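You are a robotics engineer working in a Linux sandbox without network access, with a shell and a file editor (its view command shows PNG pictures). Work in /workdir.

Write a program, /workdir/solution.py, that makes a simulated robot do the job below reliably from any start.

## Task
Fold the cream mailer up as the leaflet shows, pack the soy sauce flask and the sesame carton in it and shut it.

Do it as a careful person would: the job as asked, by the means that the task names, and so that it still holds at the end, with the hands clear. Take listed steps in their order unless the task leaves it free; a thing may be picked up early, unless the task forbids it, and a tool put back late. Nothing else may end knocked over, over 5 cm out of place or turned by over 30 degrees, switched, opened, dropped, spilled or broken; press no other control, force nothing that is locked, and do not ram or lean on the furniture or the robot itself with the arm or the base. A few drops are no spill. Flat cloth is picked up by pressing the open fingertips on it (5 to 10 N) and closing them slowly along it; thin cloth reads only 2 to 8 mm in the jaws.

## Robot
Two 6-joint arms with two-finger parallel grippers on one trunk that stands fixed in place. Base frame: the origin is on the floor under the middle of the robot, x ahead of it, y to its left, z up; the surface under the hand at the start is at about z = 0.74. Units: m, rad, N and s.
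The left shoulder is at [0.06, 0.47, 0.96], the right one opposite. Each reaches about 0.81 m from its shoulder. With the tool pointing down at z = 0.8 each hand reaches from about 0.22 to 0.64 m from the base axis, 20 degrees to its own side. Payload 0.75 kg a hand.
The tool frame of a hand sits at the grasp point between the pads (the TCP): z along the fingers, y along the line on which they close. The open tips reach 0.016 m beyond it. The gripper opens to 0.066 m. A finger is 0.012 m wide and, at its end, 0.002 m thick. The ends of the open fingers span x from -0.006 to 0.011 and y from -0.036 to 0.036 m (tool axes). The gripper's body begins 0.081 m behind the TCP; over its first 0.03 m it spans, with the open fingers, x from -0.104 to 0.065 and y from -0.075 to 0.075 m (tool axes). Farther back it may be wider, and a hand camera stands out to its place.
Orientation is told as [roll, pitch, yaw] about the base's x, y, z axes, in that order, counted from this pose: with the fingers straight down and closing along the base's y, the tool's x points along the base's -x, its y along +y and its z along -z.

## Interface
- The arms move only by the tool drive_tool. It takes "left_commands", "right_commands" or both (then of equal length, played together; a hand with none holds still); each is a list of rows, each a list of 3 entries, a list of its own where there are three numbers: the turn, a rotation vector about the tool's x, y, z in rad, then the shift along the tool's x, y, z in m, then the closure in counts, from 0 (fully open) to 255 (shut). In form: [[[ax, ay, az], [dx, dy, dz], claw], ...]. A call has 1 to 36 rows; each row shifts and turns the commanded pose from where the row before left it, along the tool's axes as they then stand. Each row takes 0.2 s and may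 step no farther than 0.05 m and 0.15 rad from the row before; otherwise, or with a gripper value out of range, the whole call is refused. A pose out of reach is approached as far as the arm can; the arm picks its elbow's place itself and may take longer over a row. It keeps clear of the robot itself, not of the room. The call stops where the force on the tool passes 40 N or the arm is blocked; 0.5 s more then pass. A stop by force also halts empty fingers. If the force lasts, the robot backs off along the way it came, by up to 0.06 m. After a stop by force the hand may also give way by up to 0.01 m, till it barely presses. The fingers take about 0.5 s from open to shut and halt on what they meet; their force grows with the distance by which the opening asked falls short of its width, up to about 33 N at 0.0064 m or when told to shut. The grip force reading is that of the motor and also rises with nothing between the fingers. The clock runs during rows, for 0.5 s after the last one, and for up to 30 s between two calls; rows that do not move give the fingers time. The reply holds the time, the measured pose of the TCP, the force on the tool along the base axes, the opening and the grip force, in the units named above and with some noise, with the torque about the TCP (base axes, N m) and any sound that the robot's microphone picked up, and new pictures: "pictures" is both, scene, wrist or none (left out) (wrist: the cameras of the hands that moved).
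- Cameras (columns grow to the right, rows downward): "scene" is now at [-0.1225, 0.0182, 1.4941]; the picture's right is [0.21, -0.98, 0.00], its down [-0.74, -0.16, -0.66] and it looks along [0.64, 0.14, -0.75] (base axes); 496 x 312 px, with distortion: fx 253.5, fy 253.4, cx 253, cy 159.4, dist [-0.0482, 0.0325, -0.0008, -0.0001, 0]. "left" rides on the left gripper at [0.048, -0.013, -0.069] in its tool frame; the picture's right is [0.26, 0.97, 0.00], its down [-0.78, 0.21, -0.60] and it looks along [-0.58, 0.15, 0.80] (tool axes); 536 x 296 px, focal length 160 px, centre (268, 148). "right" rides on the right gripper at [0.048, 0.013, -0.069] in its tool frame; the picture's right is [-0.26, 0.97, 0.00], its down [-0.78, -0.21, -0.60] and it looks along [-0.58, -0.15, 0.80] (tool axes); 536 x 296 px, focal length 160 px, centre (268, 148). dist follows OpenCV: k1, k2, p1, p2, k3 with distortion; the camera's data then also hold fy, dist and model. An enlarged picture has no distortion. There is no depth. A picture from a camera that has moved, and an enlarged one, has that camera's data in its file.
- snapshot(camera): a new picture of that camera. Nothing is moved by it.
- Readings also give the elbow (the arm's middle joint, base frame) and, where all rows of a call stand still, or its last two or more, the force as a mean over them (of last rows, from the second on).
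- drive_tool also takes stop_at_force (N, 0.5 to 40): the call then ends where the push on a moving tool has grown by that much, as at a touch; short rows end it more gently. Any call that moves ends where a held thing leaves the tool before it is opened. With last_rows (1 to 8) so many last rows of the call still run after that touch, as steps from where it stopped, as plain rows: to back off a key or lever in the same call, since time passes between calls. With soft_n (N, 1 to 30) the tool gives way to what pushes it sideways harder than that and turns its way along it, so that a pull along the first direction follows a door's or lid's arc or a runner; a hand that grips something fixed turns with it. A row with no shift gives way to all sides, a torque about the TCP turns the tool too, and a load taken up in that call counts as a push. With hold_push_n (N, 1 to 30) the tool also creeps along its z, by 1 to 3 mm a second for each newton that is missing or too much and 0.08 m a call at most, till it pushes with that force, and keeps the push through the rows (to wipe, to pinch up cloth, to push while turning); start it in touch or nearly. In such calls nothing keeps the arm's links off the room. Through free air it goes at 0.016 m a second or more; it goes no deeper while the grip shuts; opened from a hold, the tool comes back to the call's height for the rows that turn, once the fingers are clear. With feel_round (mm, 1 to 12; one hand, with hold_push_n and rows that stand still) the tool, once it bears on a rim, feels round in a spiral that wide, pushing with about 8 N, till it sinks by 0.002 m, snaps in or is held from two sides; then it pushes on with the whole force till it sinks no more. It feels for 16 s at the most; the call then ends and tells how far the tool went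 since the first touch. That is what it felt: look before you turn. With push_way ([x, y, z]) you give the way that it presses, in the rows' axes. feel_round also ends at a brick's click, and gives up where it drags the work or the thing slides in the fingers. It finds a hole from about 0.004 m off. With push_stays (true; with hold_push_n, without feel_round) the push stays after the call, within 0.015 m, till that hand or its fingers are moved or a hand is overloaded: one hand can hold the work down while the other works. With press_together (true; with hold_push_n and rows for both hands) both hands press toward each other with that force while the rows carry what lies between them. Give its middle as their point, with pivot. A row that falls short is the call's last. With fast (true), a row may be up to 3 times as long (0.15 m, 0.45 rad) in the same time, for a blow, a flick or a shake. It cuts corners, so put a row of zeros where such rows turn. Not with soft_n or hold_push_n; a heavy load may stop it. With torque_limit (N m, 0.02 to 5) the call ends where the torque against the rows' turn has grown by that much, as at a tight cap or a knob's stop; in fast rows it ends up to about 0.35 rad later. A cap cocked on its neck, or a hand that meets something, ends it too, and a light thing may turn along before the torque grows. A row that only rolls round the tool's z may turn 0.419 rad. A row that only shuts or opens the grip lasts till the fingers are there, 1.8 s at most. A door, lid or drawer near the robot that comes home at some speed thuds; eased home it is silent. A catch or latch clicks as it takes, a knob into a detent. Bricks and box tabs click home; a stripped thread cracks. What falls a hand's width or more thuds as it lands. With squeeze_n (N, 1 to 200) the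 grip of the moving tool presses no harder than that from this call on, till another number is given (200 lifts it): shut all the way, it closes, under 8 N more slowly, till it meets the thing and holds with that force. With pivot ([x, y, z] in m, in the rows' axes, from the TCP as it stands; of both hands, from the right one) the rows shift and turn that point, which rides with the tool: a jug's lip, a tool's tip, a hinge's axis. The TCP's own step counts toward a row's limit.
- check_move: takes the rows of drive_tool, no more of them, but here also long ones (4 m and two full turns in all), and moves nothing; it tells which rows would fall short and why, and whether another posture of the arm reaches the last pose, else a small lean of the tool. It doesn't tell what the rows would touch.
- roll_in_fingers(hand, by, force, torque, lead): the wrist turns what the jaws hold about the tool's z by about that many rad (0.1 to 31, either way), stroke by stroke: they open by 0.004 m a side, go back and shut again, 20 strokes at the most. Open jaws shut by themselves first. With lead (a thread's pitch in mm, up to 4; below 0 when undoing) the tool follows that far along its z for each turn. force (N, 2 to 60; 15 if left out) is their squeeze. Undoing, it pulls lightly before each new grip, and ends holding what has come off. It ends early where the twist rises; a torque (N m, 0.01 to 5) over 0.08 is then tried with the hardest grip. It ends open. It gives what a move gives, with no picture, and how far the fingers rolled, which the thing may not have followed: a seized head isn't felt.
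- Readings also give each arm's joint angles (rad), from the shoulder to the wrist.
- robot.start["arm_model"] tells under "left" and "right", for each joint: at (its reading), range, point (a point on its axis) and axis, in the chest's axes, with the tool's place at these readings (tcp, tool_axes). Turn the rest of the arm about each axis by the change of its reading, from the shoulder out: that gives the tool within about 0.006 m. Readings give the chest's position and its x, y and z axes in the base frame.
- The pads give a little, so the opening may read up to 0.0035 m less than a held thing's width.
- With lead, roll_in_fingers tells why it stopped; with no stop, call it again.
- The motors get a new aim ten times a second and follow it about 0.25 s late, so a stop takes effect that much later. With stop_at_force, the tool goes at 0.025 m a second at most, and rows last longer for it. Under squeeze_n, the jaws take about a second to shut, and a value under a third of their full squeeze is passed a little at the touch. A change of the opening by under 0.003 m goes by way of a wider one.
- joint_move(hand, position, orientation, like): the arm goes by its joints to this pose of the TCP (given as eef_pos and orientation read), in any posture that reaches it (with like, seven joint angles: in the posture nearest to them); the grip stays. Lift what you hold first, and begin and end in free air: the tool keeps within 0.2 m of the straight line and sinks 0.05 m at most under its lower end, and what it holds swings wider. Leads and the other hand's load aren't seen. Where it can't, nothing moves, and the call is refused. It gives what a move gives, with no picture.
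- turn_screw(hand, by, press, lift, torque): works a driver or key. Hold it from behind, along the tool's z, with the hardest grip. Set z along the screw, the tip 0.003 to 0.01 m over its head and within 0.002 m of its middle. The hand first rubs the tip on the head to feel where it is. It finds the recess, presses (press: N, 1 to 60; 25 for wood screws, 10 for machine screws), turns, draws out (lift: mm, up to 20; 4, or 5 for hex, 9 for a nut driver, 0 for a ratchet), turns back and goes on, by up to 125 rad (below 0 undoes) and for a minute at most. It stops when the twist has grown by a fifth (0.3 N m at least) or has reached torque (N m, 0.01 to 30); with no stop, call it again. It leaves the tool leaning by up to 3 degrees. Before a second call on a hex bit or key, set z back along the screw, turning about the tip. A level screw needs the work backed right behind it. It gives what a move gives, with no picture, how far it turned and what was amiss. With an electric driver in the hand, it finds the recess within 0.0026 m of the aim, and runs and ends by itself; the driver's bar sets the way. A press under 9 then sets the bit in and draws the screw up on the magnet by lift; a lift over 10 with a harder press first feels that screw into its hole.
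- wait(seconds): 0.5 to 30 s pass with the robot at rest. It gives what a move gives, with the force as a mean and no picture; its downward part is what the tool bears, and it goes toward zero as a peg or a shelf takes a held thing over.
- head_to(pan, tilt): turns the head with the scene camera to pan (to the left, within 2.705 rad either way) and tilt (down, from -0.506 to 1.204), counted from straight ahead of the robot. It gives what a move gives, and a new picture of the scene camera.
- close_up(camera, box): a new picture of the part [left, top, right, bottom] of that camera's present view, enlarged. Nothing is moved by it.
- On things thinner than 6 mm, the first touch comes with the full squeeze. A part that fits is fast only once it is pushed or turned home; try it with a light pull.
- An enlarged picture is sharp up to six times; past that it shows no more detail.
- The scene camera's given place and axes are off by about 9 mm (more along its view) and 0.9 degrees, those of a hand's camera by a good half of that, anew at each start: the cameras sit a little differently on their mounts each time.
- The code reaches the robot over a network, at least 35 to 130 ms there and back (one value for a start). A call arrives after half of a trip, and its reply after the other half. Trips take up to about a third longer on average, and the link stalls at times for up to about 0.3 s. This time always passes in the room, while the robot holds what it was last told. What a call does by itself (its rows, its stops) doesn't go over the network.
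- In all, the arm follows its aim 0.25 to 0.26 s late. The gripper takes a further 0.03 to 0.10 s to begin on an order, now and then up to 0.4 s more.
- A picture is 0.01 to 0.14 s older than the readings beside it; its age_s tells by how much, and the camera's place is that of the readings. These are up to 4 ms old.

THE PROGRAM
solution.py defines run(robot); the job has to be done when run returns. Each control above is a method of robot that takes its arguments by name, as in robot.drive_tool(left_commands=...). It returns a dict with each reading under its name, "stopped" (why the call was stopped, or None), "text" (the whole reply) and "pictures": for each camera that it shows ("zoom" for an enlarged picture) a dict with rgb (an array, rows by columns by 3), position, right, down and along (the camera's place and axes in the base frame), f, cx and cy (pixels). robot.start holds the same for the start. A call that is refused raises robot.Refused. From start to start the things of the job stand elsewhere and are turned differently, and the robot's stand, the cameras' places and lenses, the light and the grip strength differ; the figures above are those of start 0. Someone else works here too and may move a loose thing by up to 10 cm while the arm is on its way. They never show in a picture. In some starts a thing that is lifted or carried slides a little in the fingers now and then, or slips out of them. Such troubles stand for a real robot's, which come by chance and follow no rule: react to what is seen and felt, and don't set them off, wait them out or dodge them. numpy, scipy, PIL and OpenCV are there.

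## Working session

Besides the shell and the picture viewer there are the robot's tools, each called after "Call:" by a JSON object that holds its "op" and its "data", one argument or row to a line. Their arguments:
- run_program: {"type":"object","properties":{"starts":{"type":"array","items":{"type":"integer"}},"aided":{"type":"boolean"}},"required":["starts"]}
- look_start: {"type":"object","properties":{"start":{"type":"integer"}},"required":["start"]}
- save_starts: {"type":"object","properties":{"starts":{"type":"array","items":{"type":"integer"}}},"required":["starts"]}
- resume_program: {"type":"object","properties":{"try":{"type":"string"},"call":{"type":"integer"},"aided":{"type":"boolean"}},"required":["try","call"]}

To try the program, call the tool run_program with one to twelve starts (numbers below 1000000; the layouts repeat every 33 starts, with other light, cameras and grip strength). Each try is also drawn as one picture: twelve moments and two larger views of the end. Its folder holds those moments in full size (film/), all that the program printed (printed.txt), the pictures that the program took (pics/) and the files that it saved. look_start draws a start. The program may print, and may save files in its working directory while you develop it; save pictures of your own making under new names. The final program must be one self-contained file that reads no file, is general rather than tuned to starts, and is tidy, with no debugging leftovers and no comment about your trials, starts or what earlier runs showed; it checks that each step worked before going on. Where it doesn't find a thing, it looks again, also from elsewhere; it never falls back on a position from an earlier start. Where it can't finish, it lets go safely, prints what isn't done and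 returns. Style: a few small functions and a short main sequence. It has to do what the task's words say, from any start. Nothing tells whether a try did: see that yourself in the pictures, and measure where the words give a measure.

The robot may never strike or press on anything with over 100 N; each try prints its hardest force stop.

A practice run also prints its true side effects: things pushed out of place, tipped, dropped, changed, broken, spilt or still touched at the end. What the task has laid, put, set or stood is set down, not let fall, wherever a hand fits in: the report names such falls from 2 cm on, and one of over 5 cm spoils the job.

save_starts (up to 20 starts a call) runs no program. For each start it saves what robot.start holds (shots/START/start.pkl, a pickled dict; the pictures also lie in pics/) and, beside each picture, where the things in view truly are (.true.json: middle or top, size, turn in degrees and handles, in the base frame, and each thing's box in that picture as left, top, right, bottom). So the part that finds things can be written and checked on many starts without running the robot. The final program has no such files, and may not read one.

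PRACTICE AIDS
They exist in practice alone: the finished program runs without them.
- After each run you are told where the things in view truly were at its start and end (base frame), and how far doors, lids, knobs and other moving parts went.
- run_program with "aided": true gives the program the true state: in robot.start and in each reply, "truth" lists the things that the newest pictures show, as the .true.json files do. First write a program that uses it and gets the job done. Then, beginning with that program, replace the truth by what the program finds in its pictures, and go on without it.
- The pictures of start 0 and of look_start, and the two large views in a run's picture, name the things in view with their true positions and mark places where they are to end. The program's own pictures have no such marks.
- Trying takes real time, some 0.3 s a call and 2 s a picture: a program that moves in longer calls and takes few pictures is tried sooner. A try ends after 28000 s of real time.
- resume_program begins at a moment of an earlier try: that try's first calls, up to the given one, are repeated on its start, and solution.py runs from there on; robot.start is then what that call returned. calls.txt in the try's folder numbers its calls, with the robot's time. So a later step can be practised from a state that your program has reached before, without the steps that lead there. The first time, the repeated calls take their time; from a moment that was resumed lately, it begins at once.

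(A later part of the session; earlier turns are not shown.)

Call:
{"op": "run_program", "data": {
  "starts": [430,464,499,435,470,504,439,475,509,445,479,514],
  "aided": true
}}

```text
start 430: the program ran to its end; ended at 567 s after 291 calls; force stops 0; side effects: none; picture: runs/076_start430/film.png
truly, at the start (base frame, m): cream mailer middle [0.362, 0.128, 0.741], turned -91.0 degrees; soy sauce flask middle [0.405, -0.341, 0.759], turned 124.0 degrees; cream mailer inside top [0.366, 0.128, 0.743], turned -91.0 degrees; sesame carton middle [0.357, -0.268, 0.758], turned 117.0 degrees; yellow board middle [0.384, -0.304, 0.744], turned 121.0 degrees; cream mailer front wall middle [0.269, 0.129, 0.741], turned to 0.0 degrees (shut 90.0, open 0.0); cream mailer right front ear middle [0.269, 0.008, 0.741], turned to -0.0 degrees (shut 90.0, open 0.0); cream mailer right inner wall middle [0.36, -0.077, 0.741], turned to 0.0 degrees (shut 90.0, open 0.0); cream mailer right outer wall middle [0.36, -0.004, 0.741], turned to -0.0 degrees (shut 90.0, open 0.0); cream mailer right wall top middle [0.36, -0.041, 0.741], turned to 0.0 degrees (shut 90.0, open 0.0); teal t-shirt middle [0.687, -0.335, 0.781]; cream mailer left front ear middle [0.272, 0.25, 0.741], turned to -0.0 degrees (shut 90.0, open 0.0); cream mailer back wall middle [0.454, 0.127, 0.741], turned to -0.0 degrees (shut 90.0, open 0.0); cream mailer right back ear middle [0.452, 0.006, 0.741], turned to 0.0 degrees (shut 90.0, open 0.0); washing tub middle [0.695, -0.34, 0.775], turned 0.0 degrees; cream mailer left outer wall middle [0.363, 0.26, 0.741], turned to -0.0 degrees (shut 90.0, open 0.0)
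truly, at the end (base frame, m): cream mailer middle [0.345, 0.102, 0.741], turned -75.0 degrees; soy sauce flask middle [0.347, 0.104, 0.754], turned 12.0 degrees; cream mailer inside top [0.349, 0.103, 0.743], turned -75.0 degrees; sesame carton middle [0.35, 0.104, 0.775], turned 14.0 degrees; cream mailer left wall top middle [0.321, 0.194, 0.809], turned to 84.8 degrees (shut 90.0, open 0.0); yellow board middle [0.384, -0.304, 0.744], turned 121.0 degrees; cream mailer left outer wall middle [0.32, 0.197, 0.775], turned to 89.6 degrees (shut 90.0, open 0.0); cream mailer left back ear middle [0.352, 0.202, 0.773], turned to 89.5 degrees (shut 90.0, open 0.0); cream mailer left inner wall middle [0.322, 0.191, 0.776], turned to 94.6 degrees (shut 90.0, open 0.0); cream mailer left lid wing middle [0.325, 0.182, 0.782], turned to 101.2 degrees (shut 90.0, open 0.0); cream mailer left front ear middle [0.287, 0.185, 0.776], turned to 89.5 degrees (shut 90.0, open 0.0); cream mailer lid middle [0.346, 0.102, 0.806], turned to 91.2 degrees (shut 90.0, open 0.0); cream mailer back wall middle [0.402, 0.117, 0.775], turned to 91.1 degrees (shut 90.0, open 0.0); cream mailer tuck flap middle [0.291, 0.088, 0.774], turned to 88.4 degrees (shut 90.0, open 0.0); cream mailer front wall middle [0.286, 0.086, 0.775], turned to 85.2 degrees (shut 90.0, open 0.0)
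truly, parts that move: cream mailer front wall turns from 90 (shut) to 0 (open) degrees: 0 at the start, -0.2 to 145.7 on the way, 85.2 at the end; cream mailer right front ear turns from 90 (shut) to 0 (open) degrees: -0 at the start, -21.5 to 147.5 on the way, 89.5 at the end; cream mailer right inner wall turns from 90 (shut) to 0 (open) degrees: 0 at the start, 0 to 101.6 on the way, 86.3 at the end; cream mailer right outer wall turns from 90 (shut) to 0 (open) degrees: -0 at the start, -0.4 to 90.4 on the way, 89.6 at the end; cream mailer right wall top turns from 90 (shut) to 0 (open) degrees: 0 at the start, -0.5 to 98.3 on the way, 93.1 at the end; cream mailer left front ear turns from 90 (shut) to 0 (open) degrees: -0 at the start, -20.4 to 159.6 on the way, 89.5 at the end; cream mailer back wall turns from 90 (shut) to 0 (open) degrees: -0 at the start, -0 to 145.7 on the way, 91.1 at the end; cream mailer right back ear turns from 90 (shut) to 0 (open) degrees: 0 at the start, -22.3 to 147.3 on the way, 89.5 at the end

start 464: the program ran to its end; ended at 496 s after 272 calls; force stops 0; side effects: none; picture: runs/076_start464/film.png
truly, at the start (base frame, m): cream mailer middle [0.372, 0.175, 0.741], turned -62.0 degrees; soy sauce flask middle [0.397, -0.285, 0.759], turned 99.0 degrees; cream mailer inside top [0.376, 0.177, 0.743], turned -62.0 degrees; sesame carton middle [0.385, -0.199, 0.758], turned 92.0 degrees; cream mailer front wall middle [0.291, 0.132, 0.741], turned to 0.0 degrees (shut 90.0, open 0.0); cream mailer left front ear middle [0.235, 0.239, 0.741], turned to -0.0 degrees (shut 90.0, open 0.0); cream mailer left outer wall middle [0.31, 0.292, 0.741], turned to -0.0 degrees (shut 90.0, open 0.0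); cream mailer right front ear middle [0.348, 0.025, 0.741], turned to -0.0 degrees (shut 90.0, open 0.0); cream mailer back wall middle [0.454, 0.218, 0.741], turned to -0.0 degrees (shut 90.0, open 0.0); cream mailer right outer wall middle [0.434, 0.058, 0.741], turned to -0.0 degrees (shut 90.0, open 0.0); cream mailer left wall top middle [0.293, 0.324, 0.741], turned to 0.0 degrees (shut 90.0, open 0.0); cream mailer left back ear middle [0.396, 0.325, 0.741], turned to 0.0 degrees (shut 90.0, open 0.0); cream mailer right wall top middle [0.451, 0.026, 0.741], turned to 0.0 degrees (shut 90.0, open 0.0); cream mailer left inner wall middle [0.276, 0.356, 0.741], turned to 0.0 degrees (shut 90.0, open 0.0); cream mailer right back ear middle [0.509, 0.11, 0.741], turned to 0.0 degrees (shut 90.0, open 0.0); yellow board middle [0.394, -0.242, 0.744], turned 96.0 degrees
truly, at the end (base frame, m): cream mailer middle [0.373, 0.099, 0.741], turned -78.0 degrees; soy sauce flask middle [0.397, -0.285, 0.759], turned 99.0 degrees; cream mailer inside top [0.377, 0.1, 0.743], turned -78.0 degrees; sesame carton middle [0.385, -0.199, 0.758], turned 92.0 degrees; cream mailer left lid wing middle [0.417, 0.223, 0.866], turned to 0.1 degrees (shut 90.0, open 0.0); cream mailer left wall top middle [0.353, 0.192, 0.809], turned to 81.0 degrees (shut 90.0, open 0.0); cream mailer left outer wall middle [0.352, 0.195, 0.775], turned to 89.6 degrees (shut 90.0, open 0.0); cream mailer left inner wall middle [0.354, 0.189, 0.777], turned to 98.3 degrees (shut 90.0, open 0.0); cream mailer left front ear middle [0.318, 0.185, 0.776], turned to 89.5 degrees (shut 90.0, open 0.0); cream mailer tuck flap middle [0.448, 0.115, 0.952], turned to -1.2 degrees (shut 90.0, open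 0.0); yellow board middle [0.394, -0.242, 0.744], turned 96.0 degrees; cream mailer lid middle [0.44, 0.114, 0.866], turned to -0.4 degrees (shut 90.0, open 0.0); cream mailer back wall middle [0.433, 0.112, 0.775], turned to 85.7 degrees (shut 90.0, open 0.0); cream mailer front wall middle [0.313, 0.086, 0.775], turned to 84.6 degrees (shut 90.0, open 0.0)
truly, parts that move: cream mailer front wall turns from 90 (shut) to 0 (open) degrees: 0 at the start, 0 to 145.2 on the way, 84.6 at the end; cream mailer left front ear turns from 90 (shut) to 0 (open) degrees: -0 at the start, -19.3 to 161.9 on the way, 89.5 at the end; cream mailer left outer wall turns from 90 (shut) to 0 (open) degrees: -0 at the start, -0 to 90.4 on the way, 89.6 at the end; cream mailer right front ear turns from 90 (shut) to 0 (open) degrees: -0 at the start, -20.3 to 146 on the way, 89.5 at the end; cream mailer back wall turns from 90 (shut) to 0 (open) degrees: -0 at the start, -0.1 to 145.5 on the way, 85.7 at the end; cream mailer right outer wall turns from 90 (shut) to 0 (open) degrees: -0 at the start, -0 to 89.9 on the way, 89.6 at the end; cream mailer left wall top turns from 90 (shut) to 0 (open) degrees: 0 at the start, 0 to 94.3 on the way, 81 at the end; cream mailer left back ear turns from 90 (shut) to 0 (open) degrees: 0 at the start, -21.5 to 150.9 on the way, 89.5 at the end
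51 pack: the soy sauce flask is not where it was
57 pack: the soy sauce flask is not where it was
63 pack: the soy sauce flask is not where it was
69 pack: the soy sauce flask is not where it was
75 pack: the soy sauce flask is not where it was
76 Not done: packing the flask, packing the carton, shutting the mailer (the soy sauce flask is not where it was)

start 499: the program ran to its end; ended at 587 s after 324 calls; force stops 2, the hardest at 40 N; side effects: none; picture: runs/076_start499/film.png
truly, at the start (base frame, m): cream mailer middle [0.374, 0.215, 0.741], turned -72.0 degrees; soy sauce flask middle [0.468, -0.222, 0.759], turned -159.0 degrees; cream mailer inside top [0.378, 0.216, 0.743], turned -72.0 degrees; sesame carton middle [0.387, -0.251, 0.758], turned -166.0 degrees; cream mailer front wall middle [0.287, 0.186, 0.741], turned to 0.0 degrees (shut 90.0, open 0.0); cream mailer right front ear middle [0.326, 0.071, 0.741], turned to -0.0 degrees (shut 90.0, open 0.0); cream mailer right outer wall middle [0.416, 0.09, 0.741], turned to -0.0 degrees (shut 90.0, open 0.0); cream mailer right wall top middle [0.428, 0.055, 0.741], turned to 0.0 degrees (shut 90.0, open 0.0); cream mailer right inner wall middle [0.439, 0.021, 0.741], turned to 0.0 degrees (shut 90.0, open 0.0); cream mailer back wall middle [0.462, 0.244, 0.741], turned to -0.0 degrees (shut 90.0, open 0.0); cream mailer left front ear middle [0.249, 0.301, 0.741], turned to -0.0 degrees (shut 90.0, open 0.0); cream mailer right back ear middle [0.499, 0.129, 0.741], turned to 0.0 degrees (shut 90.0, open 0.0); cream mailer left outer wall middle [0.333, 0.34, 0.741], turned to -0.0 degrees (shut 90.0, open 0.0); cream mailer left wall top middle [0.321,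 0.375, 0.741], turned to 0.0 degrees (shut 90.0, open 0.0); cream mailer left back ear middle [0.422, 0.359, 0.741], turned to 0.0 degrees (shut 90.0, open 0.0); cream mailer lid middle [0.548, 0.273, 0.741], turned to -0.0 degrees (shut 90.0, open 0.0)
truly, at the end (base frame, m): cream mailer middle [0.334, 0.113, 0.741], turned -78.0 degrees; soy sauce flask middle [0.34, 0.111, 0.754], turned -170.0 degrees; cream mailer inside top [0.338, 0.114, 0.743], turned -78.0 degrees; cream mailer left wall top middle [0.314, 0.206, 0.809], turned to 83.8 degrees (shut 90.0, open 0.0); cream mailer left outer wall middle [0.314, 0.209, 0.775], turned to 89.6 degrees (shut 90.0, open 0.0); cream mailer left inner wall middle [0.315, 0.202, 0.776], turned to 95.6 degrees (shut 90.0, open 0.0); cream mailer left front ear middle [0.28, 0.199, 0.776], turned to 89.5 degrees (shut 90.0, open 0.0); cream mailer left lid wing middle [0.318, 0.193, 0.782], turned to 101.1 degrees (shut 90.0, open 0.0); yellow board middle [0.427, -0.233, 0.744], turned -162.0 degrees; cream mailer lid middle [0.334, 0.113, 0.806], turned to 91.2 degrees (shut 90.0, open 0.0); cream mailer back wall middle [0.391, 0.125, 0.775], turned to 91.1 degrees (shut 90.0, open 0.0); cream mailer tuck flap middle [0.278, 0.101, 0.774], turned to 88.3 degrees (shut 90.0, open 0.0); cream mailer front wall middle [0.273, 0.1, 0.775], turned to 85.2 degrees (shut 90.0, open 0.0)
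truly, parts that move: cream mailer front wall turns from 90 (shut) to 0 (open) degrees: 0 at the start, -0.1 to 146.2 on the way, 85.2 at the end; cream mailer right front ear turns from 90 (shut) to 0 (open) degrees: -0 at the start, -22.8 to 146.1 on the way, 89.5 at the end; cream mailer right outer wall turns from 90 (shut) to 0 (open) degrees: -0 at the start, -0 to 90.4 on the way, 89.6 at the end; cream mailer right wall top turns from 90 (shut) to 0 (open) degrees: 0 at the start, -0.5 to 98.7 on the way, 93.5 at the end; cream mailer right inner wall turns from 90 (shut) to 0 (open) degrees: 0 at the start, -0.4 to 109.5 on the way, 85.9 at the end; cream mailer back wall turns from 90 (shut) to 0 (open) degrees: -0 at the start, -0 to 146.5 on the way, 91.1 at the end; cream mailer left front ear turns from 90 (shut) to 0 (open) degrees: -0 at the start, -21.4 to 159.1 on the way, 89.5 at the end; cream mailer right back ear turns from 90 (shut) to 0 (open) degrees: 0 at the start, -24.6 to 146 on the way, 89.5 at the end
7 raise_wall: a move was stopped: stopped in row 5 (left hand): the force on the tool passed its limit at 40 N (
15 raise_wall: a move was stopped: stopped in row 6 (left hand): the force on the tool passed its limit at 40 N (

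start 435: the program ran to its end; ended at 563 s after 292 calls; force stops 0; side effects: none; picture: runs/076_start435/film.png
truly, at the start (base frame, m): cream mailer middle [0.353, 0.266, 0.741], turned -65.0 degrees; soy sauce flask middle [0.357, -0.133, 0.759], turned -113.0 degrees; cream mailer inside top [0.357, 0.268, 0.743], turned -65.0 degrees; sesame carton middle [0.323, -0.212, 0.758], turned -120.0 degrees; cream mailer back wall middle [0.437, 0.305, 0.741], turned to -0.0 degrees (shut 90.0, open 0.0); cream mailer lid middle [0.52, 0.344, 0.741], turned to -0.0 degrees (shut 90.0, open 0.0); cream mailer right back ear middle [0.487, 0.195, 0.741], turned to 0.0 degrees (shut 90.0, open 0.0); cream mailer left back ear middle [0.384, 0.414, 0.741], turned to 0.0 degrees (shut 90.0, open 0.0); cream mailer right outer wall middle [0.409, 0.146, 0.741], turned to -0.0 degrees (shut 90.0, open 0.0); cream mailer right lid wing middle [0.567, 0.242, 0.741], turned to 0.0 degrees (shut 90.0, open 0.0); cream mailer left outer wall middle [0.297, 0.385, 0.741], turned to -0.0 degrees (shut 90.0, open 0.0); cream mailer left lid wing middle [0.472, 0.445, 0.741], turned to 0.0 degrees (shut 90.0, open 0.0); cream mailer front wall middle [0.27, 0.227, 0.741], turned to 0.0 degrees (shut 90.0, open 0.0); cream mailer right wall top middle [0.425, 0.113, 0.741], turned to 0.0 degrees (shut 90.0, open 0.0); cream mailer left wall top middle [0.282, 0.419, 0.741], turned to 0.0 degrees (shut 90.0, open 0.0); cream mailer tuck flap middle [0.599, 0.381, 0.741], turned to 0.0 degrees (shut 90.0, open 0.0)
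truly, at the end (base frame, m): cream mailer middle [0.338, 0.111, 0.741], turned -75.0 degrees; soy sauce flask middle [0.34, 0.11, 0.754], turned -166.0 degrees; sesame carton middle [0.343, 0.11, 0.775], turned -165.0 degrees; cream mailer left wall top middle [0.313, 0.203, 0.809], turned to 81.5 degrees (shut 90.0, open 0.0); cream mailer left outer wall middle [0.312, 0.206, 0.775], turned to 89.6 degrees (shut 90.0, open 0.0); cream mailer left inner wall middle [0.314, 0.199, 0.777], turned to 97.8 degrees (shut 90.0, open 0.0); cream mailer left front ear middle [0.279, 0.193, 0.776], turned to 89.5 degrees (shut 90.0, open 0.0); cream mailer left lid wing middle [0.317, 0.19, 0.782], turned to 101.2 degrees (shut 90.0, open 0.0); yellow board middle [0.338, -0.17, 0.744], turned -116.0 degrees; cream mailer lid middle [0.338, 0.111, 0.806], turned to 91.2 degrees (shut 90.0, open 0.0); cream mailer back wall middle [0.394, 0.126, 0.775], turned to 91.1 degrees (shut 90.0, open 0.0); cream mailer tuck flap middle [0.283, 0.096, 0.774], turned to 88.3 degrees (shut 90.0, open 0.0); cream mailer front wall middle [0.278, 0.095, 0.775], turned to 84.9 degrees (shut 90.0, open 0.0)
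truly, parts that move: cream mailer back wall turns from 90 (shut) to 0 (open) degrees: -0 at the start, -0 to 146.9 on the way, 91.1 at the end; cream mailer lid turns from 90 (shut) to 0 (open) degrees: -0 at the start, -1.9 to 91.2 on the way, 91.2 at the end; cream mailer right back ear turns from 90 (shut) to 0 (open) degrees: 0 at the start, -25.7 to 150.1 on the way, 89.5 at the end; cream mailer left back ear turns from 90 (shut) to 0 (open) degrees: 0 at the start, -24.4 to 151.5 on the way, 89.5 at the end; cream mailer right outer wall turns from 90 (shut) to 0 (open) degrees: -0 at the start, -0.5 to 90.4 on the way, 89.6 at the end; cream mailer right lid wing turns from 90 (shut) to 0 (open) degrees: 0 at the start, 0 to 172 on the way, 103.2 at the end; cream mailer left outer wall turns from 90 (shut) to 0 (open) degrees: -0 at the start, -0 to 90.4 on the way, 89.6 at the end; cream mailer left lid wing turns from 90 (shut) to 0 (open) degrees: 0 at the start, -14.1 to 172 on the way, 101.2 at the end

start 470: the program ran to its end; ended at 576 s after 305 calls; force stops 1, the hardest at 40 N; side effects: none; picture: runs/076_start470/film.png
truly, at the start (base frame, m): cream mailer middle [0.331, 0.117, 0.741], turned -85.0 degrees; soy sauce flask middle [0.383, -0.303, 0.759], turned -21.0 degrees; cream mailer inside top [0.335, 0.117, 0.743], turned -85.0 degrees; sesame carton middle [0.464, -0.334, 0.758], turned -28.0 degrees; yellow board middle [0.422, -0.321, 0.744], turned -24.0 degrees; teal t-shirt middle [0.687, -0.385, 0.781]; cream mailer back wall middle [0.423, 0.124, 0.741], turned to -0.0 degrees (shut 90.0, open 0.0); cream mailer front wall middle [0.239, 0.11, 0.741], turned to 0.0 degrees (shut 90.0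, open 0.0); cream mailer right outer wall middle [0.341, -0.014, 0.741], turned to -0.0 degrees (shut 90.0, open 0.0); washing tub middle [0.695, -0.39, 0.775], turned 0.0 degrees; cream mailer right back ear middle [0.431, 0.003, 0.741], turned to 0.0 degrees (shut 90.0, open 0.0); cream mailer left outer wall middle [0.321, 0.249, 0.741], turned to -0.0 degrees (shut 90.0, open 0.0); cream mailer right front ear middle [0.25, -0.011, 0.741], turned to -0.0 degrees (shut 90.0, open 0.0); cream mailer left back ear middle [0.412, 0.245, 0.741], turned to 0.0 degrees (shut 90.0, open 0.0); cream mailer right wall top middle [0.344, -0.051, 0.741], turned to 0.0 degrees (shut 90.0, open 0.0); cream mailer left front ear middle [0.231, 0.231, 0.741], turned to -0.0 degrees (shut 90.0, open 0.0)
truly, at the end (base frame, m): cream mailer middle [0.364, 0.114, 0.741], turned -70.0 degrees; soy sauce flask middle [0.364, 0.119, 0.754], turned -161.0 degrees; cream mailer inside top [0.368, 0.116, 0.743], turned -70.0 degrees; sesame carton middle [0.369, 0.12, 0.775], turned -161.0 degrees; cream mailer left wall top middle [0.332, 0.204, 0.809], turned to 83.3 degrees (shut 90.0, open 0.0); yellow board middle [0.422, -0.321, 0.744], turned -23.0 degrees; cream mailer left outer wall middle [0.331, 0.207, 0.775], turned to 89.6 degrees (shut 90.0, open 0.0); cream mailer left inner wall middle [0.333, 0.2, 0.776], turned to 96.1 degrees (shut 90.0, open 0.0); cream mailer left lid wing middle [0.337, 0.192, 0.782], turned to 101.1 degrees (shut 90.0, open 0.0); cream mailer left front ear middle [0.298, 0.191, 0.776], turned to 89.5 degrees (shut 90.0, open 0.0); cream mailer lid middle [0.365, 0.114, 0.806], turned to 91.5 degrees (shut 90.0, open 0.0); cream mailer back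 wall middle [0.419, 0.134, 0.775], turned to 90.8 degrees (shut 90.0, open 0.0); cream mailer tuck flap middle [0.311, 0.095, 0.774], turned to 88.0 degrees (shut 90.0, open 0.0); cream mailer front wall middle [0.306, 0.093, 0.775], turned to 84.7 degrees (shut 90.0, open 0.0)
truly, parts that move: cream mailer back wall turns from 90 (shut) to 0 (open) degrees: -0 at the start, -0 to 146.8 on the way, 90.8 at the end; cream mailer front wall turns from 90 (shut) to 0 (open) degrees: 0 at the start, 0 to 146.7 on the way, 84.7 at the end; cream mailer right outer wall turns from 90 (shut) to 0 (open) degrees: -0 at the start, -0.1 to 90.4 on the way, 89.6 at the end; cream mailer right back ear turns from 90 (shut) to 0 (open) degrees: 0 at the start, -25.4 to 145.5 on the way, 89.5 at the end; cream mailer left outer wall turns from 90 (shut) to 0 (open) degrees: -0 at the start, -0 to 90.4 on the way, 89.6 at the end; cream mailer right front ear turns from 90 (shut) to 0 (open) degrees: -0 at the start, -24.4 to 143.1 on the way, 89.5 at the end; cream mailer left back ear turns from 90 (shut) to 0 (open) degrees: 0 at the start, -24 to 151.4 on the way, 89.5 at the end; cream mailer right wall top turns from 90 (shut) to 0 (open) degrees: 0 at the start, -0.6 to 92.2 on the way, 91.2 at the end
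11 raise_wall: a move was stopped: stopped in row 6 (left hand): the force on the tool passed its limit at 40 N (

start 504: the program ran to its end; ended at 782 s after 463 calls; force stops 0; side effects: none; picture: runs/076_start504/film.png
truly, at the start (base frame, m): cream mailer middle [0.471, 0.287, 0.741], turned -64.0 degrees; soy sauce flask middle [0.619, -0.222, 0.759], turned -172.0 degrees; cream mailer inside top [0.474, 0.289, 0.743], turned -64.0 degrees; sesame carton middle [0.533, -0.233, 0.758], turned -179.0 degrees; cream mailer front wall middle [0.388, 0.248, 0.741], turned to 0.0 degrees (shut 90.0, open 0.0); cream mailer left front ear middle [0.336, 0.357, 0.741], turned to -0.0 degrees (shut 90.0, open 0.0); cream mailer left outer wall middle [0.414, 0.406, 0.741], turned to -0.0 degrees (shut 90.0, open 0.0); cream mailer right front ear middle [0.441, 0.139, 0.741], turned to -0.0 degrees (shut 90.0, open 0.0); cream mailer left wall top middle [0.398, 0.44, 0.741], turned to 0.0 degrees (shut 90.0, open 0.0); cream mailer left inner wall middle [0.382, 0.472, 0.741], turned to 0.0 degrees (shut 90.0, open 0.0); cream mailer back wall middle [0.554, 0.328, 0.741], turned to -0.0 degrees (shut 90.0, open 0.0); cream mailer right outer wall middle [0.528, 0.169, 0.741], turned to -0.0 degrees (shut 90.0, open 0.0); cream mailer left back ear middle [0.5, 0.436, 0.741], turned to 0.0 degrees (shut 90.0, open 0.0); cream mailer right wall top middle [0.544, 0.135, 0.741], turned to 0.0 degrees (shut 90.0, open 0.0); cream mailer right back ear middle [0.606, 0.218, 0.741], turned to 0.0 degrees (shut 90.0, open 0.0); cream mailer right inner wall middle [0.56, 0.103, 0.741], turned to 0.0 degrees (shut 90.0, open 0.0)
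truly, at the end (base frame, m): cream mailer middle [0.406, 0.069, 0.741], turned -68.0 degrees; soy sauce flask middle [0.404, 0.071, 0.754], turned -152.0 degrees; cream mailer inside top [0.41, 0.071, 0.743], turned -68.0 degrees; sesame carton middle [0.41, 0.069, 0.775], turned -155.0 degrees; cream mailer left lid wing middle [0.426, 0.198, 0.866], turned to 6.5 degrees (shut 90.0, open 0.0); cream mailer left wall top middle [0.371, 0.157, 0.809], turned to 79.5 degrees (shut 90.0, open 0.0); cream mailer left outer wall middle [0.369, 0.16, 0.775], turned to 89.6 degrees (shut 90.0, open 0.0); cream mailer left inner wall middle [0.372, 0.154, 0.777], turned to 99.8 degrees (shut 90.0, open 0.0); cream mailer left front ear middle [0.337, 0.144, 0.776], turned to 89.5 degrees (shut 90.0, open 0.0); cream mailer tuck flap middle [0.45, 0.087, 0.938], turned to 62.8 degrees (shut 90.0, open 0.0); cream mailer lid middle [0.47, 0.095, 0.866], turned to 0.7 degrees (shut 90.0, open 0.0)
truly, parts that move: cream mailer front wall turns from 90 (shut) to 0 (open) degrees: 0 at the start, 0 to 143.3 on the way, 84.7 at the end; cream mailer left front ear turns from 90 (shut) to 0 (open) degrees: -0 at the start, -14.8 to 157.5 on the way, 89.5 at the end; cream mailer left outer wall turns from 90 (shut) to 0 (open) degrees: -0 at the start, -0.1 to 90.4 on the way, 89.6 at the end; cream mailer right front ear turns from 90 (shut) to 0 (open) degrees: -0 at the start, -14.6 to 148.5 on the way, 89.5 at the end; cream mailer left wall top turns from 90 (shut) to 0 (open) degrees: 0 at the start, -0.2 to 86.4 on the way, 79.5 at the end; cream mailer left inner wall turns from 90 (shut) to 0 (open) degrees: 0 at the start, 0 to 109.6 on the way, 99.8 at the end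; cream mailer back wall turns from 90 (shut) to 0 (open) degrees: -0 at the start, -0 to 142.8 on the way, 85.1 at the end; cream mailer right outer wall turns from 90 (shut) to 0 (open) degrees: -0 at the start, -0.5 to 89.9 on the way, 89.6 at the end
45 roll_right_side: the right front ear does not give way
78 roll_right_side: the right wall is not doubled
128 fold_wings_and_flap: the left wing is not folded
138 fold_wings_and_flap: the right arm cannot reach [ 0.577 -0.068  0.905]
143 fold_wings_and_flap: the right arm cannot reach [ 0.574 -0.069  0.905]
148 fold_wings_and_flap: the right arm cannot reach [ 0.574 -0.069  0.905]
153 fold_wings_and_flap: the right arm cannot reach [ 0.573 -0.068  0.905]
154 Not done: shutting the mailer (the right arm cannot reach [ 0.573 -0.068  0.905]).

start 439: the program ran to its end; ended at 550 s after 286 calls; force stops 0; side effects: none; picture: runs/076_start439/film.png
truly, at the start (base frame, m): cream mailer middle [0.368, 0.177, 0.741], turned -80.0 degrees; soy sauce flask middle [0.444, -0.21, 0.759], turned -160.0 degrees; cream mailer inside top [0.372, 0.178, 0.743], turned -80.0 degrees; sesame carton middle [0.362, -0.239, 0.758], turned -167.0 degrees; cream mailer back wall middle [0.459, 0.193, 0.741], turned to -0.0 degrees (shut 90.0, open 0.0); cream mailer left back ear middle [0.436, 0.312, 0.741], turned to 0.0 degrees (shut 90.0, open 0.0); cream mailer left outer wall middle [0.345, 0.307, 0.741], turned to -0.0 degrees (shut 90.0, open 0.0); cream mailer right inner wall middle [0.403, -0.025, 0.741], turned to 0.0 degrees (shut 90.0, open 0.0); yellow board middle [0.402, -0.221, 0.744], turned -163.0 degrees; cream mailer left wall top middle [0.338, 0.343, 0.741], turned to 0.0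 degrees (shut 90.0, open 0.0); cream mailer front wall middle [0.277, 0.161, 0.741], turned to 0.0 degrees (shut 90.0, open 0.0); cream mailer lid middle [0.548, 0.209, 0.741], turned to -0.0 degrees (shut 90.0, open 0.0); cream mailer right wall top middle [0.397, 0.011, 0.741], turned to 0.0 degrees (shut 90.0, open 0.0); cream mailer left front ear middle [0.257, 0.28, 0.741], turned to -0.0 degrees (shut 90.0, open 0.0); cream mailer left lid wing middle [0.529, 0.319, 0.741], turned to 0.0 degrees (shut 90.0, open 0.0); cream mailer right front ear middle [0.299, 0.042, 0.741], turned to -0.0 degrees (shut 90.0, open 0.0)
truly, at the end (base frame, m): cream mailer middle [0.354, 0.099, 0.741], turned -74.0 degrees; soy sauce flask middle [0.357, 0.097, 0.754], turned -162.0 degrees; cream mailer left wall top middle [0.328, 0.191, 0.809], turned to 84.6 degrees (shut 90.0, open 0.0); cream mailer left outer wall middle [0.327, 0.194, 0.775], turned to 89.6 degrees (shut 90.0, open 0.0); cream mailer left inner wall middle [0.329, 0.187, 0.776], turned to 94.7 degrees (shut 90.0, open 0.0); cream mailer left lid wing middle [0.332, 0.178, 0.782], turned to 101.4 degrees (shut 90.0, open 0.0); cream mailer left front ear middle [0.294, 0.181, 0.776], turned to 89.5 degrees (shut 90.0, open 0.0); yellow board middle [0.402, -0.221, 0.744], turned -163.0 degrees; cream mailer lid middle [0.354, 0.099, 0.806], turned to 91.2 degrees (shut 90.0, open 0.0); cream mailer back wall middle [0.41, 0.115, 0.775], turned to 91.1 degrees (shut 90.0, open 0.0); cream mailer tuck flap middle [0.299, 0.084, 0.774], turned to 88.4 degrees (shut 90.0, open 0.0); cream mailer front wall middle [0.294, 0.082, 0.775], turned to 85.1 degrees (shut 90.0, open 0.0)
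truly, parts that move: cream mailer back wall turns from 90 (shut) to 0 (open) degrees: -0 at the start, -0 to 146.8 on the way, 91.1 at the end; cream mailer left back ear turns from 90 (shut) to 0 (open) degrees: 0 at the start, -24.3 to 151.7 on the way, 89.5 at the end; cream mailer left outer wall turns from 90 (shut) to 0 (open) degrees: -0 at the start, -0 to 90.3 on the way, 89.6 at the end; cream mailer right inner wall turns from 90 (shut) to 0 (open) degrees: 0 at the start, -0.3 to 100.2 on the way, 86.2 at the end; cream mailer left wall top turns from 90 (shut) to 0 (open) degrees: 0 at the start, -0.1 to 98.6 on the way, 84.6 at the end; cream mailer front wall turns from 90 (shut) to 0 (open) degrees: 0 at the start, 0 to 146.7 on the way, 85.1 at the end; cream mailer lid turns from 90 (shut) to 0 (open) degrees: -0 at the start, -2.5 to 91.2 on the way, 91.2 at the end; cream mailer right wall top turns from 90 (shut) to 0 (open) degrees: 0 at the start, -0.5 to 99.1 on the way, 93.2 at the end

start 475: the program ran to its end; ended at 665 s after 345 calls; force stops 0; side effects: none; picture: runs/076_start475/film.png
truly, at the start (base frame, m): cream mailer middle [0.346, 0.24, 0.741], turned -115.0 degrees; soy sauce flask middle [0.361, -0.224, 0.759], turned -10.0 degrees; cream mailer inside top [0.35, 0.238, 0.743], turned -115.0 degrees; sesame carton middle [0.446, -0.24, 0.758], turned -17.0 degrees; cream mailer back wall middle [0.431, 0.201, 0.741], turned to -0.0 degrees (shut 90.0, open 0.0); cream mailer right outer wall middle [0.291, 0.12, 0.741], turned to -0.0 degrees (shut 90.0, open 0.0); cream mailer front wall middle [0.263, 0.279, 0.741], turned to 0.0 degrees (shut 90.0, open 0.0); cream mailer right back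 ear middle [0.378, 0.092, 0.741], turned to 0.0 degrees (shut 90.0, open 0.0); cream mailer right wall top middle [0.276, 0.087, 0.741], turned to 0.0 degrees (shut 90.0, open 0.0); cream mailer left outer wall middle [0.402, 0.36, 0.741], turned to -0.0 degrees (shut 90.0, open 0.0); cream mailer right front ear middle [0.213, 0.168, 0.741], turned to -0.0 degrees (shut 90.0, open 0.0); cream mailer left back ear middle [0.48, 0.312, 0.741], turned to 0.0 degrees (shut 90.0, open 0.0); cream mailer lid middle [0.513, 0.163, 0.741], turned to -0.0 degrees (shut 90.0, open 0.0); cream mailer left front ear middle [0.315, 0.388, 0.741], turned to -0.0 degrees (shut 90.0, open 0.0); cream mailer right lid wing middle [0.466, 0.061, 0.741], turned to 0.0 degrees (shut 90.0, open 0.0); cream mailer right inner wall middle [0.26, 0.054, 0.741], turned to 0.0 degrees (shut 90.0, open 0.0)
truly, at the end (base frame, m): cream mailer middle [0.341, 0.123, 0.741], turned -76.0 degrees; soy sauce flask middle [0.344, 0.125, 0.754], turned -167.0 degrees; sesame carton middle [0.347, 0.124, 0.775], turned 14.0 degrees; cream mailer left wall top middle [0.318, 0.215, 0.809], turned to 83.0 degrees (shut 90.0, open 0.0); cream mailer left outer wall middle [0.317, 0.219, 0.775], turned to 89.6 degrees (shut 90.0, open 0.0); cream mailer left back ear middle [0.349, 0.223, 0.773], turned to 89.5 degrees (shut 90.0, open 0.0); cream mailer left inner wall middle [0.318, 0.212, 0.776], turned to 96.3 degrees (shut 90.0, open 0.0); cream mailer left lid wing middle [0.322, 0.203, 0.782], turned to 101.2 degrees (shut 90.0, open 0.0); cream mailer left front ear middle [0.283, 0.207, 0.776], turned to 89.5 degrees (shut 90.0, open 0.0); yellow board middle [0.402, -0.235, 0.744], turned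 -13.0 degrees; cream mailer lid middle [0.341, 0.123, 0.806], turned to 91.2 degrees (shut 90.0, open 0.0); cream mailer back wall middle [0.397, 0.137, 0.775], turned to 91.1 degrees (shut 90.0, open 0.0); cream mailer tuck flap middle [0.286, 0.109, 0.774], turned to 88.3 degrees (shut 90.0, open 0.0); cream mailer front wall middle [0.281, 0.108, 0.775], turned to 84.9 degrees (shut 90.0, open 0.0)
truly, parts that move: cream mailer back wall turns from 90 (shut) to 0 (open) degrees: -0 at the start, -0 to 147.8 on the way, 91.1 at the end; cream mailer right outer wall turns from 90 (shut) to 0 (open) degrees: -0 at the start, -0 to 90.4 on the way, 89.6 at the end; cream mailer front wall turns from 90 (shut) to 0 (open) degrees: 0 at the start, -0.1 to 146.5 on the way, 84.9 at the end; cream mailer right back ear turns from 90 (shut) to 0 (open) degrees: 0 at the start, -27.8 to 145.3 on the way, 89.5 at the end; cream mailer right wall top turns from 90 (shut) to 0 (open) degrees: 0 at the start, -0.5 to 98.9 on the way, 92 at the end; cream mailer left outer wall turns from 90 (shut) to 0 (open) degrees: -0 at the start, -0 to 90.3 on the way, 89.6 at the end; cream mailer right front ear turns from 90 (shut) to 0 (open) degrees: -0 at the start, -23.8 to 148.1 on the way, 89.5 at the end; cream mailer left back ear turns from 90 (shut) to 0 (open) degrees: 0 at the start, -27.7 to 152.6 on the way, 89.5 at the end
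26 raise_left_side: the left side panel is not in the jaws
52 roll_right_side: the mailer is not seen where and as it should be

start 509: the program ran to its end; ended at 612 s after 317 calls; force stops 1, the hardest at 40 N; side effects: none; picture: runs/076_start509/film.png
truly, at the start (base frame, m): cream mailer middle [0.274, 0.127, 0.741], turned -110.0 degrees; soy sauce flask middle [0.352, -0.257, 0.759], turned -13.0 degrees; cream mailer inside top [0.278, 0.125, 0.743], turned -110.0 degrees; sesame carton middle [0.437, -0.278, 0.758], turned -20.0 degrees; yellow board middle [0.393, -0.27, 0.744], turned -16.0 degrees; cream mailer right lid wing middle [0.408, -0.042, 0.741], turned to 0.0 degrees (shut 90.0, open 0.0); cream mailer right back ear middle [0.318, -0.019, 0.741], turned to 0.0 degrees (shut 90.0, open 0.0); cream mailer right inner wall middle [0.203, -0.066, 0.741], turned to 0.0 degrees (shut 90.0, open 0.0); cream mailer back wall middle [0.361, 0.095, 0.741], turned to -0.0 degrees (shut 90.0, open 0.0); cream mailer right wall top middle [0.216, -0.032, 0.741], turned to 0.0 degrees (shut 90.0, open 0.0); cream mailer right outer wall middle [0.228, 0.003, 0.741], turned to -0.0 degrees (shut 90.0, open 0.0); cream mailer front wall middle [0.187, 0.158, 0.741], turned to 0.0 degrees (shut 90.0, open 0.0); cream mailer right front ear middle [0.147, 0.044, 0.741], turned to -0.0 degrees (shut 90.0, open 0.0); cream mailer lid middle [0.446, 0.063, 0.741], turned to -0.0 degrees (shut 90.0, open 0.0); cream mailer tuck flap middle [0.528, 0.033, 0.741], turned to 0.0 degrees (shut 90.0, open 0.0); cream mailer left outer wall middle [0.319, 0.251, 0.741], turned to -0.0 degrees (shut 90.0, open 0.0)
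truly, at the end (base frame, m): cream mailer middle [0.341, 0.118, 0.741], turned -78.0 degrees; soy sauce flask middle [0.344, 0.12, 0.754], turned -168.0 degrees; cream mailer inside top [0.345, 0.119, 0.743], turned -78.0 degrees; sesame carton middle [0.346, 0.12, 0.775], turned -167.0 degrees; cream mailer left wall top middle [0.321, 0.211, 0.809], turned to 86.7 degrees (shut 90.0, open 0.0); cream mailer left outer wall middle [0.32, 0.215, 0.775], turned to 89.6 degrees (shut 90.0, open 0.0); cream mailer left back ear middle [0.352, 0.218, 0.773], turned to 89.5 degrees (shut 90.0, open 0.0); cream mailer left inner wall middle [0.321, 0.208, 0.776], turned to 92.7 degrees (shut 90.0, open 0.0); yellow board middle [0.393, -0.27, 0.744], turned -16.0 degrees; cream mailer left front ear middle [0.286, 0.204, 0.776], turned to 89.5 degrees (shut 90.0, open 0.0); cream mailer left lid wing middle [0.324, 0.199, 0.782], turned to 101.3 degrees (shut 90.0, open 0.0); cream mailer lid middle [0.341, 0.118, 0.806], turned to 91.2 degrees (shut 90.0, open 0.0); cream mailer back wall middle [0.398, 0.131, 0.775], turned to 91.1 degrees (shut 90.0, open 0.0); cream mailer tuck flap middle [0.286, 0.106, 0.774], turned to 88.4 degrees (shut 90.0, open 0.0); cream mailer front wall middle [0.281, 0.105, 0.775], turned to 85.4 degrees (shut 90.0, open 0.0); teal t-shirt middle [0.637, -0.385, 0.781]
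truly, parts that move: cream mailer right lid wing turns from 90 (shut) to 0 (open) degrees: 0 at the start, 0 to 172 on the way, 103.2 at the end; cream mailer right back ear turns from 90 (shut) to 0 (open) degrees: 0 at the start, -25.5 to 142.6 on the way, 89.5 at the end; cream mailer right inner wall turns from 90 (shut) to 0 (open) degrees: 0 at the start, 0 to 109.2 on the way, 85.7 at the end; cream mailer back wall turns from 90 (shut) to 0 (open) degrees: -0 at the start, -0 to 146.8 on the way, 91.1 at the end; cream mailer right wall top turns from 90 (shut) to 0 (open) degrees: 0 at the start, -0.5 to 98.6 on the way, 93.7 at the end; cream mailer right outer wall turns from 90 (shut) to 0 (open) degrees: -0 at the start, -0.4 to 90.4 on the way, 89.6 at the end; cream mailer front wall turns from 90 (shut) to 0 (open) degrees: 0 at the start, -0.2 to 147.4 on the way, 85.4 at the end; cream mailer right front ear turns from 90 (shut) to 0 (open) degrees: -0 at the start, -26.3 to 146.5 on the way, 89.5 at the end
14 raise_wall: a move was stopped: stopped in row 7 (left hand): the force on the tool passed its limit at 40 N (

start 445: the program ran to its end; ended at 557 s after 288 calls; force stops 0; side effects: none; picture: runs/076_start445/film.png
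truly, at the start (base frame, m): cream mailer middle [0.359, 0.13, 0.741], turned -71.0 degrees; soy sauce flask middle [0.403, -0.256, 0.759], turned 170.0 degrees; cream mailer inside top [0.363, 0.131, 0.743], turned -71.0 degrees; sesame carton middle [0.317, -0.24, 0.758], turned 163.0 degrees; yellow board middle [0.361, -0.245, 0.744], turned 167.0 degrees; cream mailer right inner wall middle [0.427, -0.064, 0.741], turned to 0.0 degrees (shut 90.0, open 0.0); cream mailer right wall top middle [0.415, -0.03, 0.741], turned to 0.0 degrees (shut 90.0, open 0.0); cream mailer front wall middle [0.272, 0.099, 0.741], turned to 0.0 degrees (shut 90.0, open 0.0); teal t-shirt middle [0.687, -0.285, 0.781]; cream mailer right outer wall middle [0.403, 0.005, 0.741], turned to -0.0 degrees (shut 90.0, open 0.0); cream mailer left front ear middle [0.233, 0.214, 0.741], turned to -0.0 degrees (shut 90.0, open 0.0); cream mailer right front ear middle [0.313, -0.015, 0.741], turned to -0.0 degrees (shut 90.0, open 0.0); washing tub middle [0.695, -0.29, 0.775], turned 0.0 degrees; cream mailer left outer wall middle [0.315, 0.254, 0.741], turned to -0.0 degrees (shut 90.0, open 0.0); cream mailer back wall middle [0.446, 0.16, 0.741], turned to -0.0 degrees (shut 90.0, open 0.0); cream mailer right back ear middle [0.485, 0.045, 0.741], turned to 0.0 degrees (shut 90.0, open 0.0)
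truly, at the end (base frame, m): cream mailer middle [0.355, 0.105, 0.741], turned -77.0 degrees; soy sauce flask middle [0.357, 0.105, 0.754], turned 12.0 degrees; cream mailer inside top [0.358, 0.106, 0.743], turned -77.0 degrees; sesame carton middle [0.361, 0.104, 0.775], turned 13.0 degrees; cream mailer left wall top middle [0.333, 0.198, 0.809], turned to 81.4 degrees (shut 90.0, open 0.0); cream mailer left outer wall middle [0.332, 0.201, 0.775], turned to 89.6 degrees (shut 90.0, open 0.0); cream mailer left inner wall middle [0.334, 0.194, 0.777], turned to 97.9 degrees (shut 90.0, open 0.0); cream mailer left lid wing middle [0.337, 0.185, 0.782], turned to 101.3 degrees (shut 90.0, open 0.0); cream mailer left front ear middle [0.299, 0.19, 0.776], turned to 89.5 degrees (shut 90.0, open 0.0); yellow board middle [0.361, -0.245, 0.744], turned 167.0 degrees; cream mailer lid middle [0.355, 0.105, 0.806], turned to 91.2 degrees (shut 90.0, open 0.0); cream mailer back wall middle [0.411, 0.118, 0.775], turned to 91.1 degrees (shut 90.0, open 0.0); cream mailer tuck flap middle [0.299, 0.092, 0.774], turned to 88.4 degrees (shut 90.0, open 0.0); cream mailer front wall middle [0.294, 0.091, 0.775], turned to 85.2 degrees (shut 90.0, open 0.0)
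truly, parts that move: cream mailer right inner wall turns from 90 (shut) to 0 (open) degrees: 0 at the start, -0.2 to 109 on the way, 86 at the end; cream mailer right wall top turns from 90 (shut) to 0 (open) degrees: 0 at the start, -0.5 to 94.4 on the way, 93.4 at the end; cream mailer front wall turns from 90 (shut) to 0 (open) degrees: 0 at the start, -0.1 to 144.3 on the way, 85.2 at the end; cream mailer right outer wall turns from 90 (shut) to 0 (open) degrees: -0 at the start, -0.1 to 90.4 on the way, 89.6 at the end; cream mailer left front ear turns from 90 (shut) to 0 (open) degrees: -0 at the start, -17.3 to 163.7 on the way, 89.5 at the end; cream mailer right front ear turns from 90 (shut) to 0 (open) degrees: -0 at the start, -18 to 144 on the way, 89.5 at the end; cream mailer left outer wall turns from 90 (shut) to 0 (open) degrees: -0 at the start, -0 to 90.3 on the way, 89.6 at the end; cream mailer back wall turns from 90 (shut) to 0 (open) degrees: -0 at the start, -0 to 143.7 on the way, 91.1 at the end

start 479: the program ran to its end; ended at 562 s after 286 calls; force stops 0; side effects: none; picture: runs/076_start479/film.png
truly, at the start (base frame, m): cream mailer middle [0.361, 0.155, 0.741], turned -63.0 degrees; soy sauce flask middle [0.342, -0.347, 0.759], turned 82.0 degrees; cream mailer inside top [0.365, 0.157, 0.743], turned -63.0 degrees; sesame carton middle [0.356, -0.261, 0.758], turned 75.0 degrees; cream mailer front wall middle [0.279, 0.113, 0.741], turned to 0.0 degrees (shut 90.0, open 0.0); cream mailer right front ear middle [0.336, 0.005, 0.741], turned to -0.0 degrees (shut 90.0, open 0.0); cream mailer right outer wall middle [0.422, 0.037, 0.741], turned to -0.0 degrees (shut 90.0, open 0.0);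 cream mailer back wall middle [0.444, 0.197, 0.741], turned to -0.0 degrees (shut 90.0, open 0.0); cream mailer left front ear middle [0.225, 0.221, 0.741], turned to -0.0 degrees (shut 90.0, open 0.0); cream mailer left outer wall middle [0.301, 0.272, 0.741], turned to -0.0 degrees (shut 90.0, open 0.0); cream mailer right wall top middle [0.439, 0.005, 0.741], turned to 0.0 degrees (shut 90.0, open 0.0); cream mailer right back ear middle [0.498, 0.089, 0.741], turned to 0.0 degrees (shut 90.0, open 0.0); cream mailer left wall top middle [0.284, 0.305, 0.741], turned to 0.0 degrees (shut 90.0, open 0.0); cream mailer left back ear middle [0.387, 0.304, 0.741], turned to 0.0 degrees (shut 90.0, open 0.0); cream mailer right inner wall middle [0.455, -0.028, 0.741], turned to 0.0 degrees (shut 90.0, open 0.0); yellow board middle [0.352, -0.305, 0.744], turned 79.0 degrees
truly, at the end (base frame, m): cream mailer middle [0.344, 0.114, 0.741], turned -74.0 degrees; soy sauce flask middle [0.346, 0.114, 0.754], turned 14.0 degrees; cream mailer inside top [0.348, 0.115, 0.743], turned -74.0 degrees; sesame carton middle [0.348, 0.111, 0.775], turned 16.0 degrees; yellow board middle [0.352, -0.305, 0.744], turned 79.0 degrees; cream mailer left wall top middle [0.318, 0.206, 0.809], turned to 86.7 degrees (shut 90.0, open 0.0); cream mailer left outer wall middle [0.317, 0.209, 0.775], turned to 89.6 degrees (shut 90.0, open 0.0); cream mailer left inner wall middle [0.319, 0.202, 0.776], turned to 92.7 degrees (shut 90.0, open 0.0); cream mailer left lid wing middle [0.323, 0.193, 0.782], turned to 101.2 degrees (shut 90.0, open 0.0); cream mailer left front ear middle [0.284, 0.196, 0.776], turned to 89.5 degrees (shut 90.0, open 0.0); cream mailer lid middle [0.344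, 0.114, 0.806], turned to 91.2 degrees (shut 90.0, open 0.0); cream mailer back wall middle [0.4, 0.13, 0.775], turned to 91.1 degrees (shut 90.0, open 0.0); cream mailer tuck flap middle [0.29, 0.099, 0.774], turned to 88.3 degrees (shut 90.0, open 0.0); cream mailer front wall middle [0.284, 0.097, 0.775], turned to 84.6 degrees (shut 90.0, open 0.0)
truly, parts that move: cream mailer front wall turns from 90 (shut) to 0 (open) degrees: 0 at the start, -0.4 to 147 on the way, 84.6 at the end; cream mailer right front ear turns from 90 (shut) to 0 (open) degrees: -0 at the start, -25.3 to 148.1 on the way, 89.5 at the end; cream mailer right outer wall turns from 90 (shut) to 0 (open) degrees: -0 at the start, -0.3 to 90.4 on the way, 89.6 at the end; cream mailer back wall turns from 90 (shut) to 0 (open) degrees: -0 at the start, -0 to 146.5 on the way, 91.1 at the end; cream mailer left front ear turns from 90 (shut) to 0 (open) degrees: -0 at the start, -22.9 to 165.7 on the way, 89.5 at the end; cream mailer left outer wall turns from 90 (shut) to 0 (open) degrees: -0 at the start, -0 to 90.3 on the way, 89.6 at the end; cream mailer right wall top turns from 90 (shut) to 0 (open) degrees: 0 at the start, -0.5 to 91.6 on the way, 90.5 at the end; cream mailer right back ear turns from 90 (shut) to 0 (open) degrees: 0 at the start, -24.5 to 141.7 on the way, 89.5 at the end

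start 514: the program ran to its end; ended at 590 s after 325 calls; force stops 2, the hardest at 40 N; side effects: none; picture: runs/076_start514/film.png
truly, at the start (base frame, m): cream mailer middle [0.28, 0.176, 0.741], turned -103.0 degrees; soy sauce flask middle [0.383, -0.254, 0.759], turned 119.0 degrees; cream mailer inside top [0.283, 0.175, 0.743], turned -103.0 degrees; sesame carton middle [0.342, -0.177, 0.758], turned 112.0 degrees; cream mailer back wall middle [0.37, 0.156, 0.741], turned to -0.0 degrees (shut 90.0, open 0.0); cream mailer right back ear middle [0.342, 0.038, 0.741], turned to 0.0 degrees (shut 90.0, open 0.0); cream mailer right outer wall middle [0.25, 0.047, 0.741], turned to -0.0 degrees (shut 90.0, open 0.0); cream mailer lid middle [0.459, 0.135, 0.741], turned to -0.0 degrees (shut 90.0, open 0.0); cream mailer right wall top middle [0.242, 0.011, 0.741], turned to 0.0 degrees (shut 90.0, open 0.0); cream mailer right lid wing middle [0.434, 0.026, 0.741], turned to 0.0 degrees (shut 90.0, open 0.0); yellow board middle [0.366, -0.214, 0.744], turned 116.0 degrees; cream mailer front wall middle [0.19, 0.196, 0.741], turned to 0.0 degrees (shut 90.0, open 0.0); cream mailer left back ear middle [0.395, 0.274, 0.741], turned to 0.0 degrees (shut 90.0, open 0.0); cream mailer left outer wall middle [0.309, 0.305, 0.741], turned to -0.0 degrees (shut 90.0, open 0.0); cream mailer right inner wall middle [0.234, -0.024, 0.741], turned to 0.0 degrees (shut 90.0, open 0.0); cream mailer left lid wing middle [0.484, 0.245, 0.741], turned to 0.0 degrees (shut 90.0, open 0.0)
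truly, at the end (base frame, m): cream mailer middle [0.34, 0.115, 0.741], turned -76.0 degrees; soy sauce flask middle [0.346, 0.115, 0.754], turned 13.0 degrees; cream mailer inside top [0.344, 0.116, 0.743], turned -76.0 degrees; sesame carton middle [0.349, 0.114, 0.775], turned 15.0 degrees; cream mailer left wall top middle [0.317, 0.207, 0.809], turned to 86.1 degrees (shut 90.0, open 0.0); cream mailer left outer wall middle [0.316, 0.21, 0.775], turned to 89.6 degrees (shut 90.0, open 0.0); cream mailer left inner wall middle [0.318, 0.203, 0.776], turned to 93.3 degrees (shut 90.0, open 0.0); cream mailer left lid wing middle [0.321, 0.195, 0.782], turned to 101.3 degrees (shut 90.0, open 0.0); cream mailer left front ear middle [0.283, 0.198, 0.776], turned to 89.5 degrees (shut 90.0, open 0.0); yellow board middle [0.366, -0.214, 0.744], turned 116.0 degrees; cream mailer lid middle [0.341, 0.115, 0.806], turned to 91.2 degrees (shut 90.0, open 0.0); cream mailer back wall middle [0.397, 0.129, 0.775], turned to 91.1 degrees (shut 90.0, open 0.0); cream mailer tuck flap middle [0.286, 0.101, 0.774], turned to 88.4 degrees (shut 90.0, open 0.0); cream mailer front wall middle [0.28, 0.1, 0.775], turned to 85.2 degrees (shut 90.0, open 0.0); teal t-shirt middle [0.637, -0.335, 0.781]
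truly, parts that move: cream mailer back wall turns from 90 (shut) to 0 (open) degrees: -0 at the start, -0 to 147 on the way, 91.1 at the end; cream mailer right back ear turns from 90 (shut) to 0 (open) degrees: 0 at the start, -26.1 to 143.5 on the way, 89.5 at the end; cream mailer right outer wall turns from 90 (shut) to 0 (open) degrees: -0 at the start, -0.7 to 90.4 on the way, 89.6 at the end; cream mailer lid turns from 90 (shut) to 0 (open) degrees: -0 at the start, -2.6 to 91.2 on the way, 91.2 at the end; cream mailer right wall top turns from 90 (shut) to 0 (open) degrees: 0 at the start, -0.5 to 98.5 on the way, 93.3 at the end; cream mailer right lid wing turns from 90 (shut) to 0 (open) degrees: 0 at the start, 0 to 172 on the way, 103.2 at the end; cream mailer front wall turns from 90 (shut) to 0 (open) degrees: 0 at the start, 0 to 146.4 on the way, 85.2 at the end; cream mailer left back ear turns from 90 (shut) to 0 (open) degrees: 0 at the start, -25.3 to 152.6 on the way, 89.5 at the end
7 raise_wall: a move was stopped: stopped in row 6 (left hand): the force on the tool passed its limit at 40 N (
15 raise_wall: a move was stopped: stopped in row 6 (left hand): the force on the tool passed its limit at 40 N (
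```

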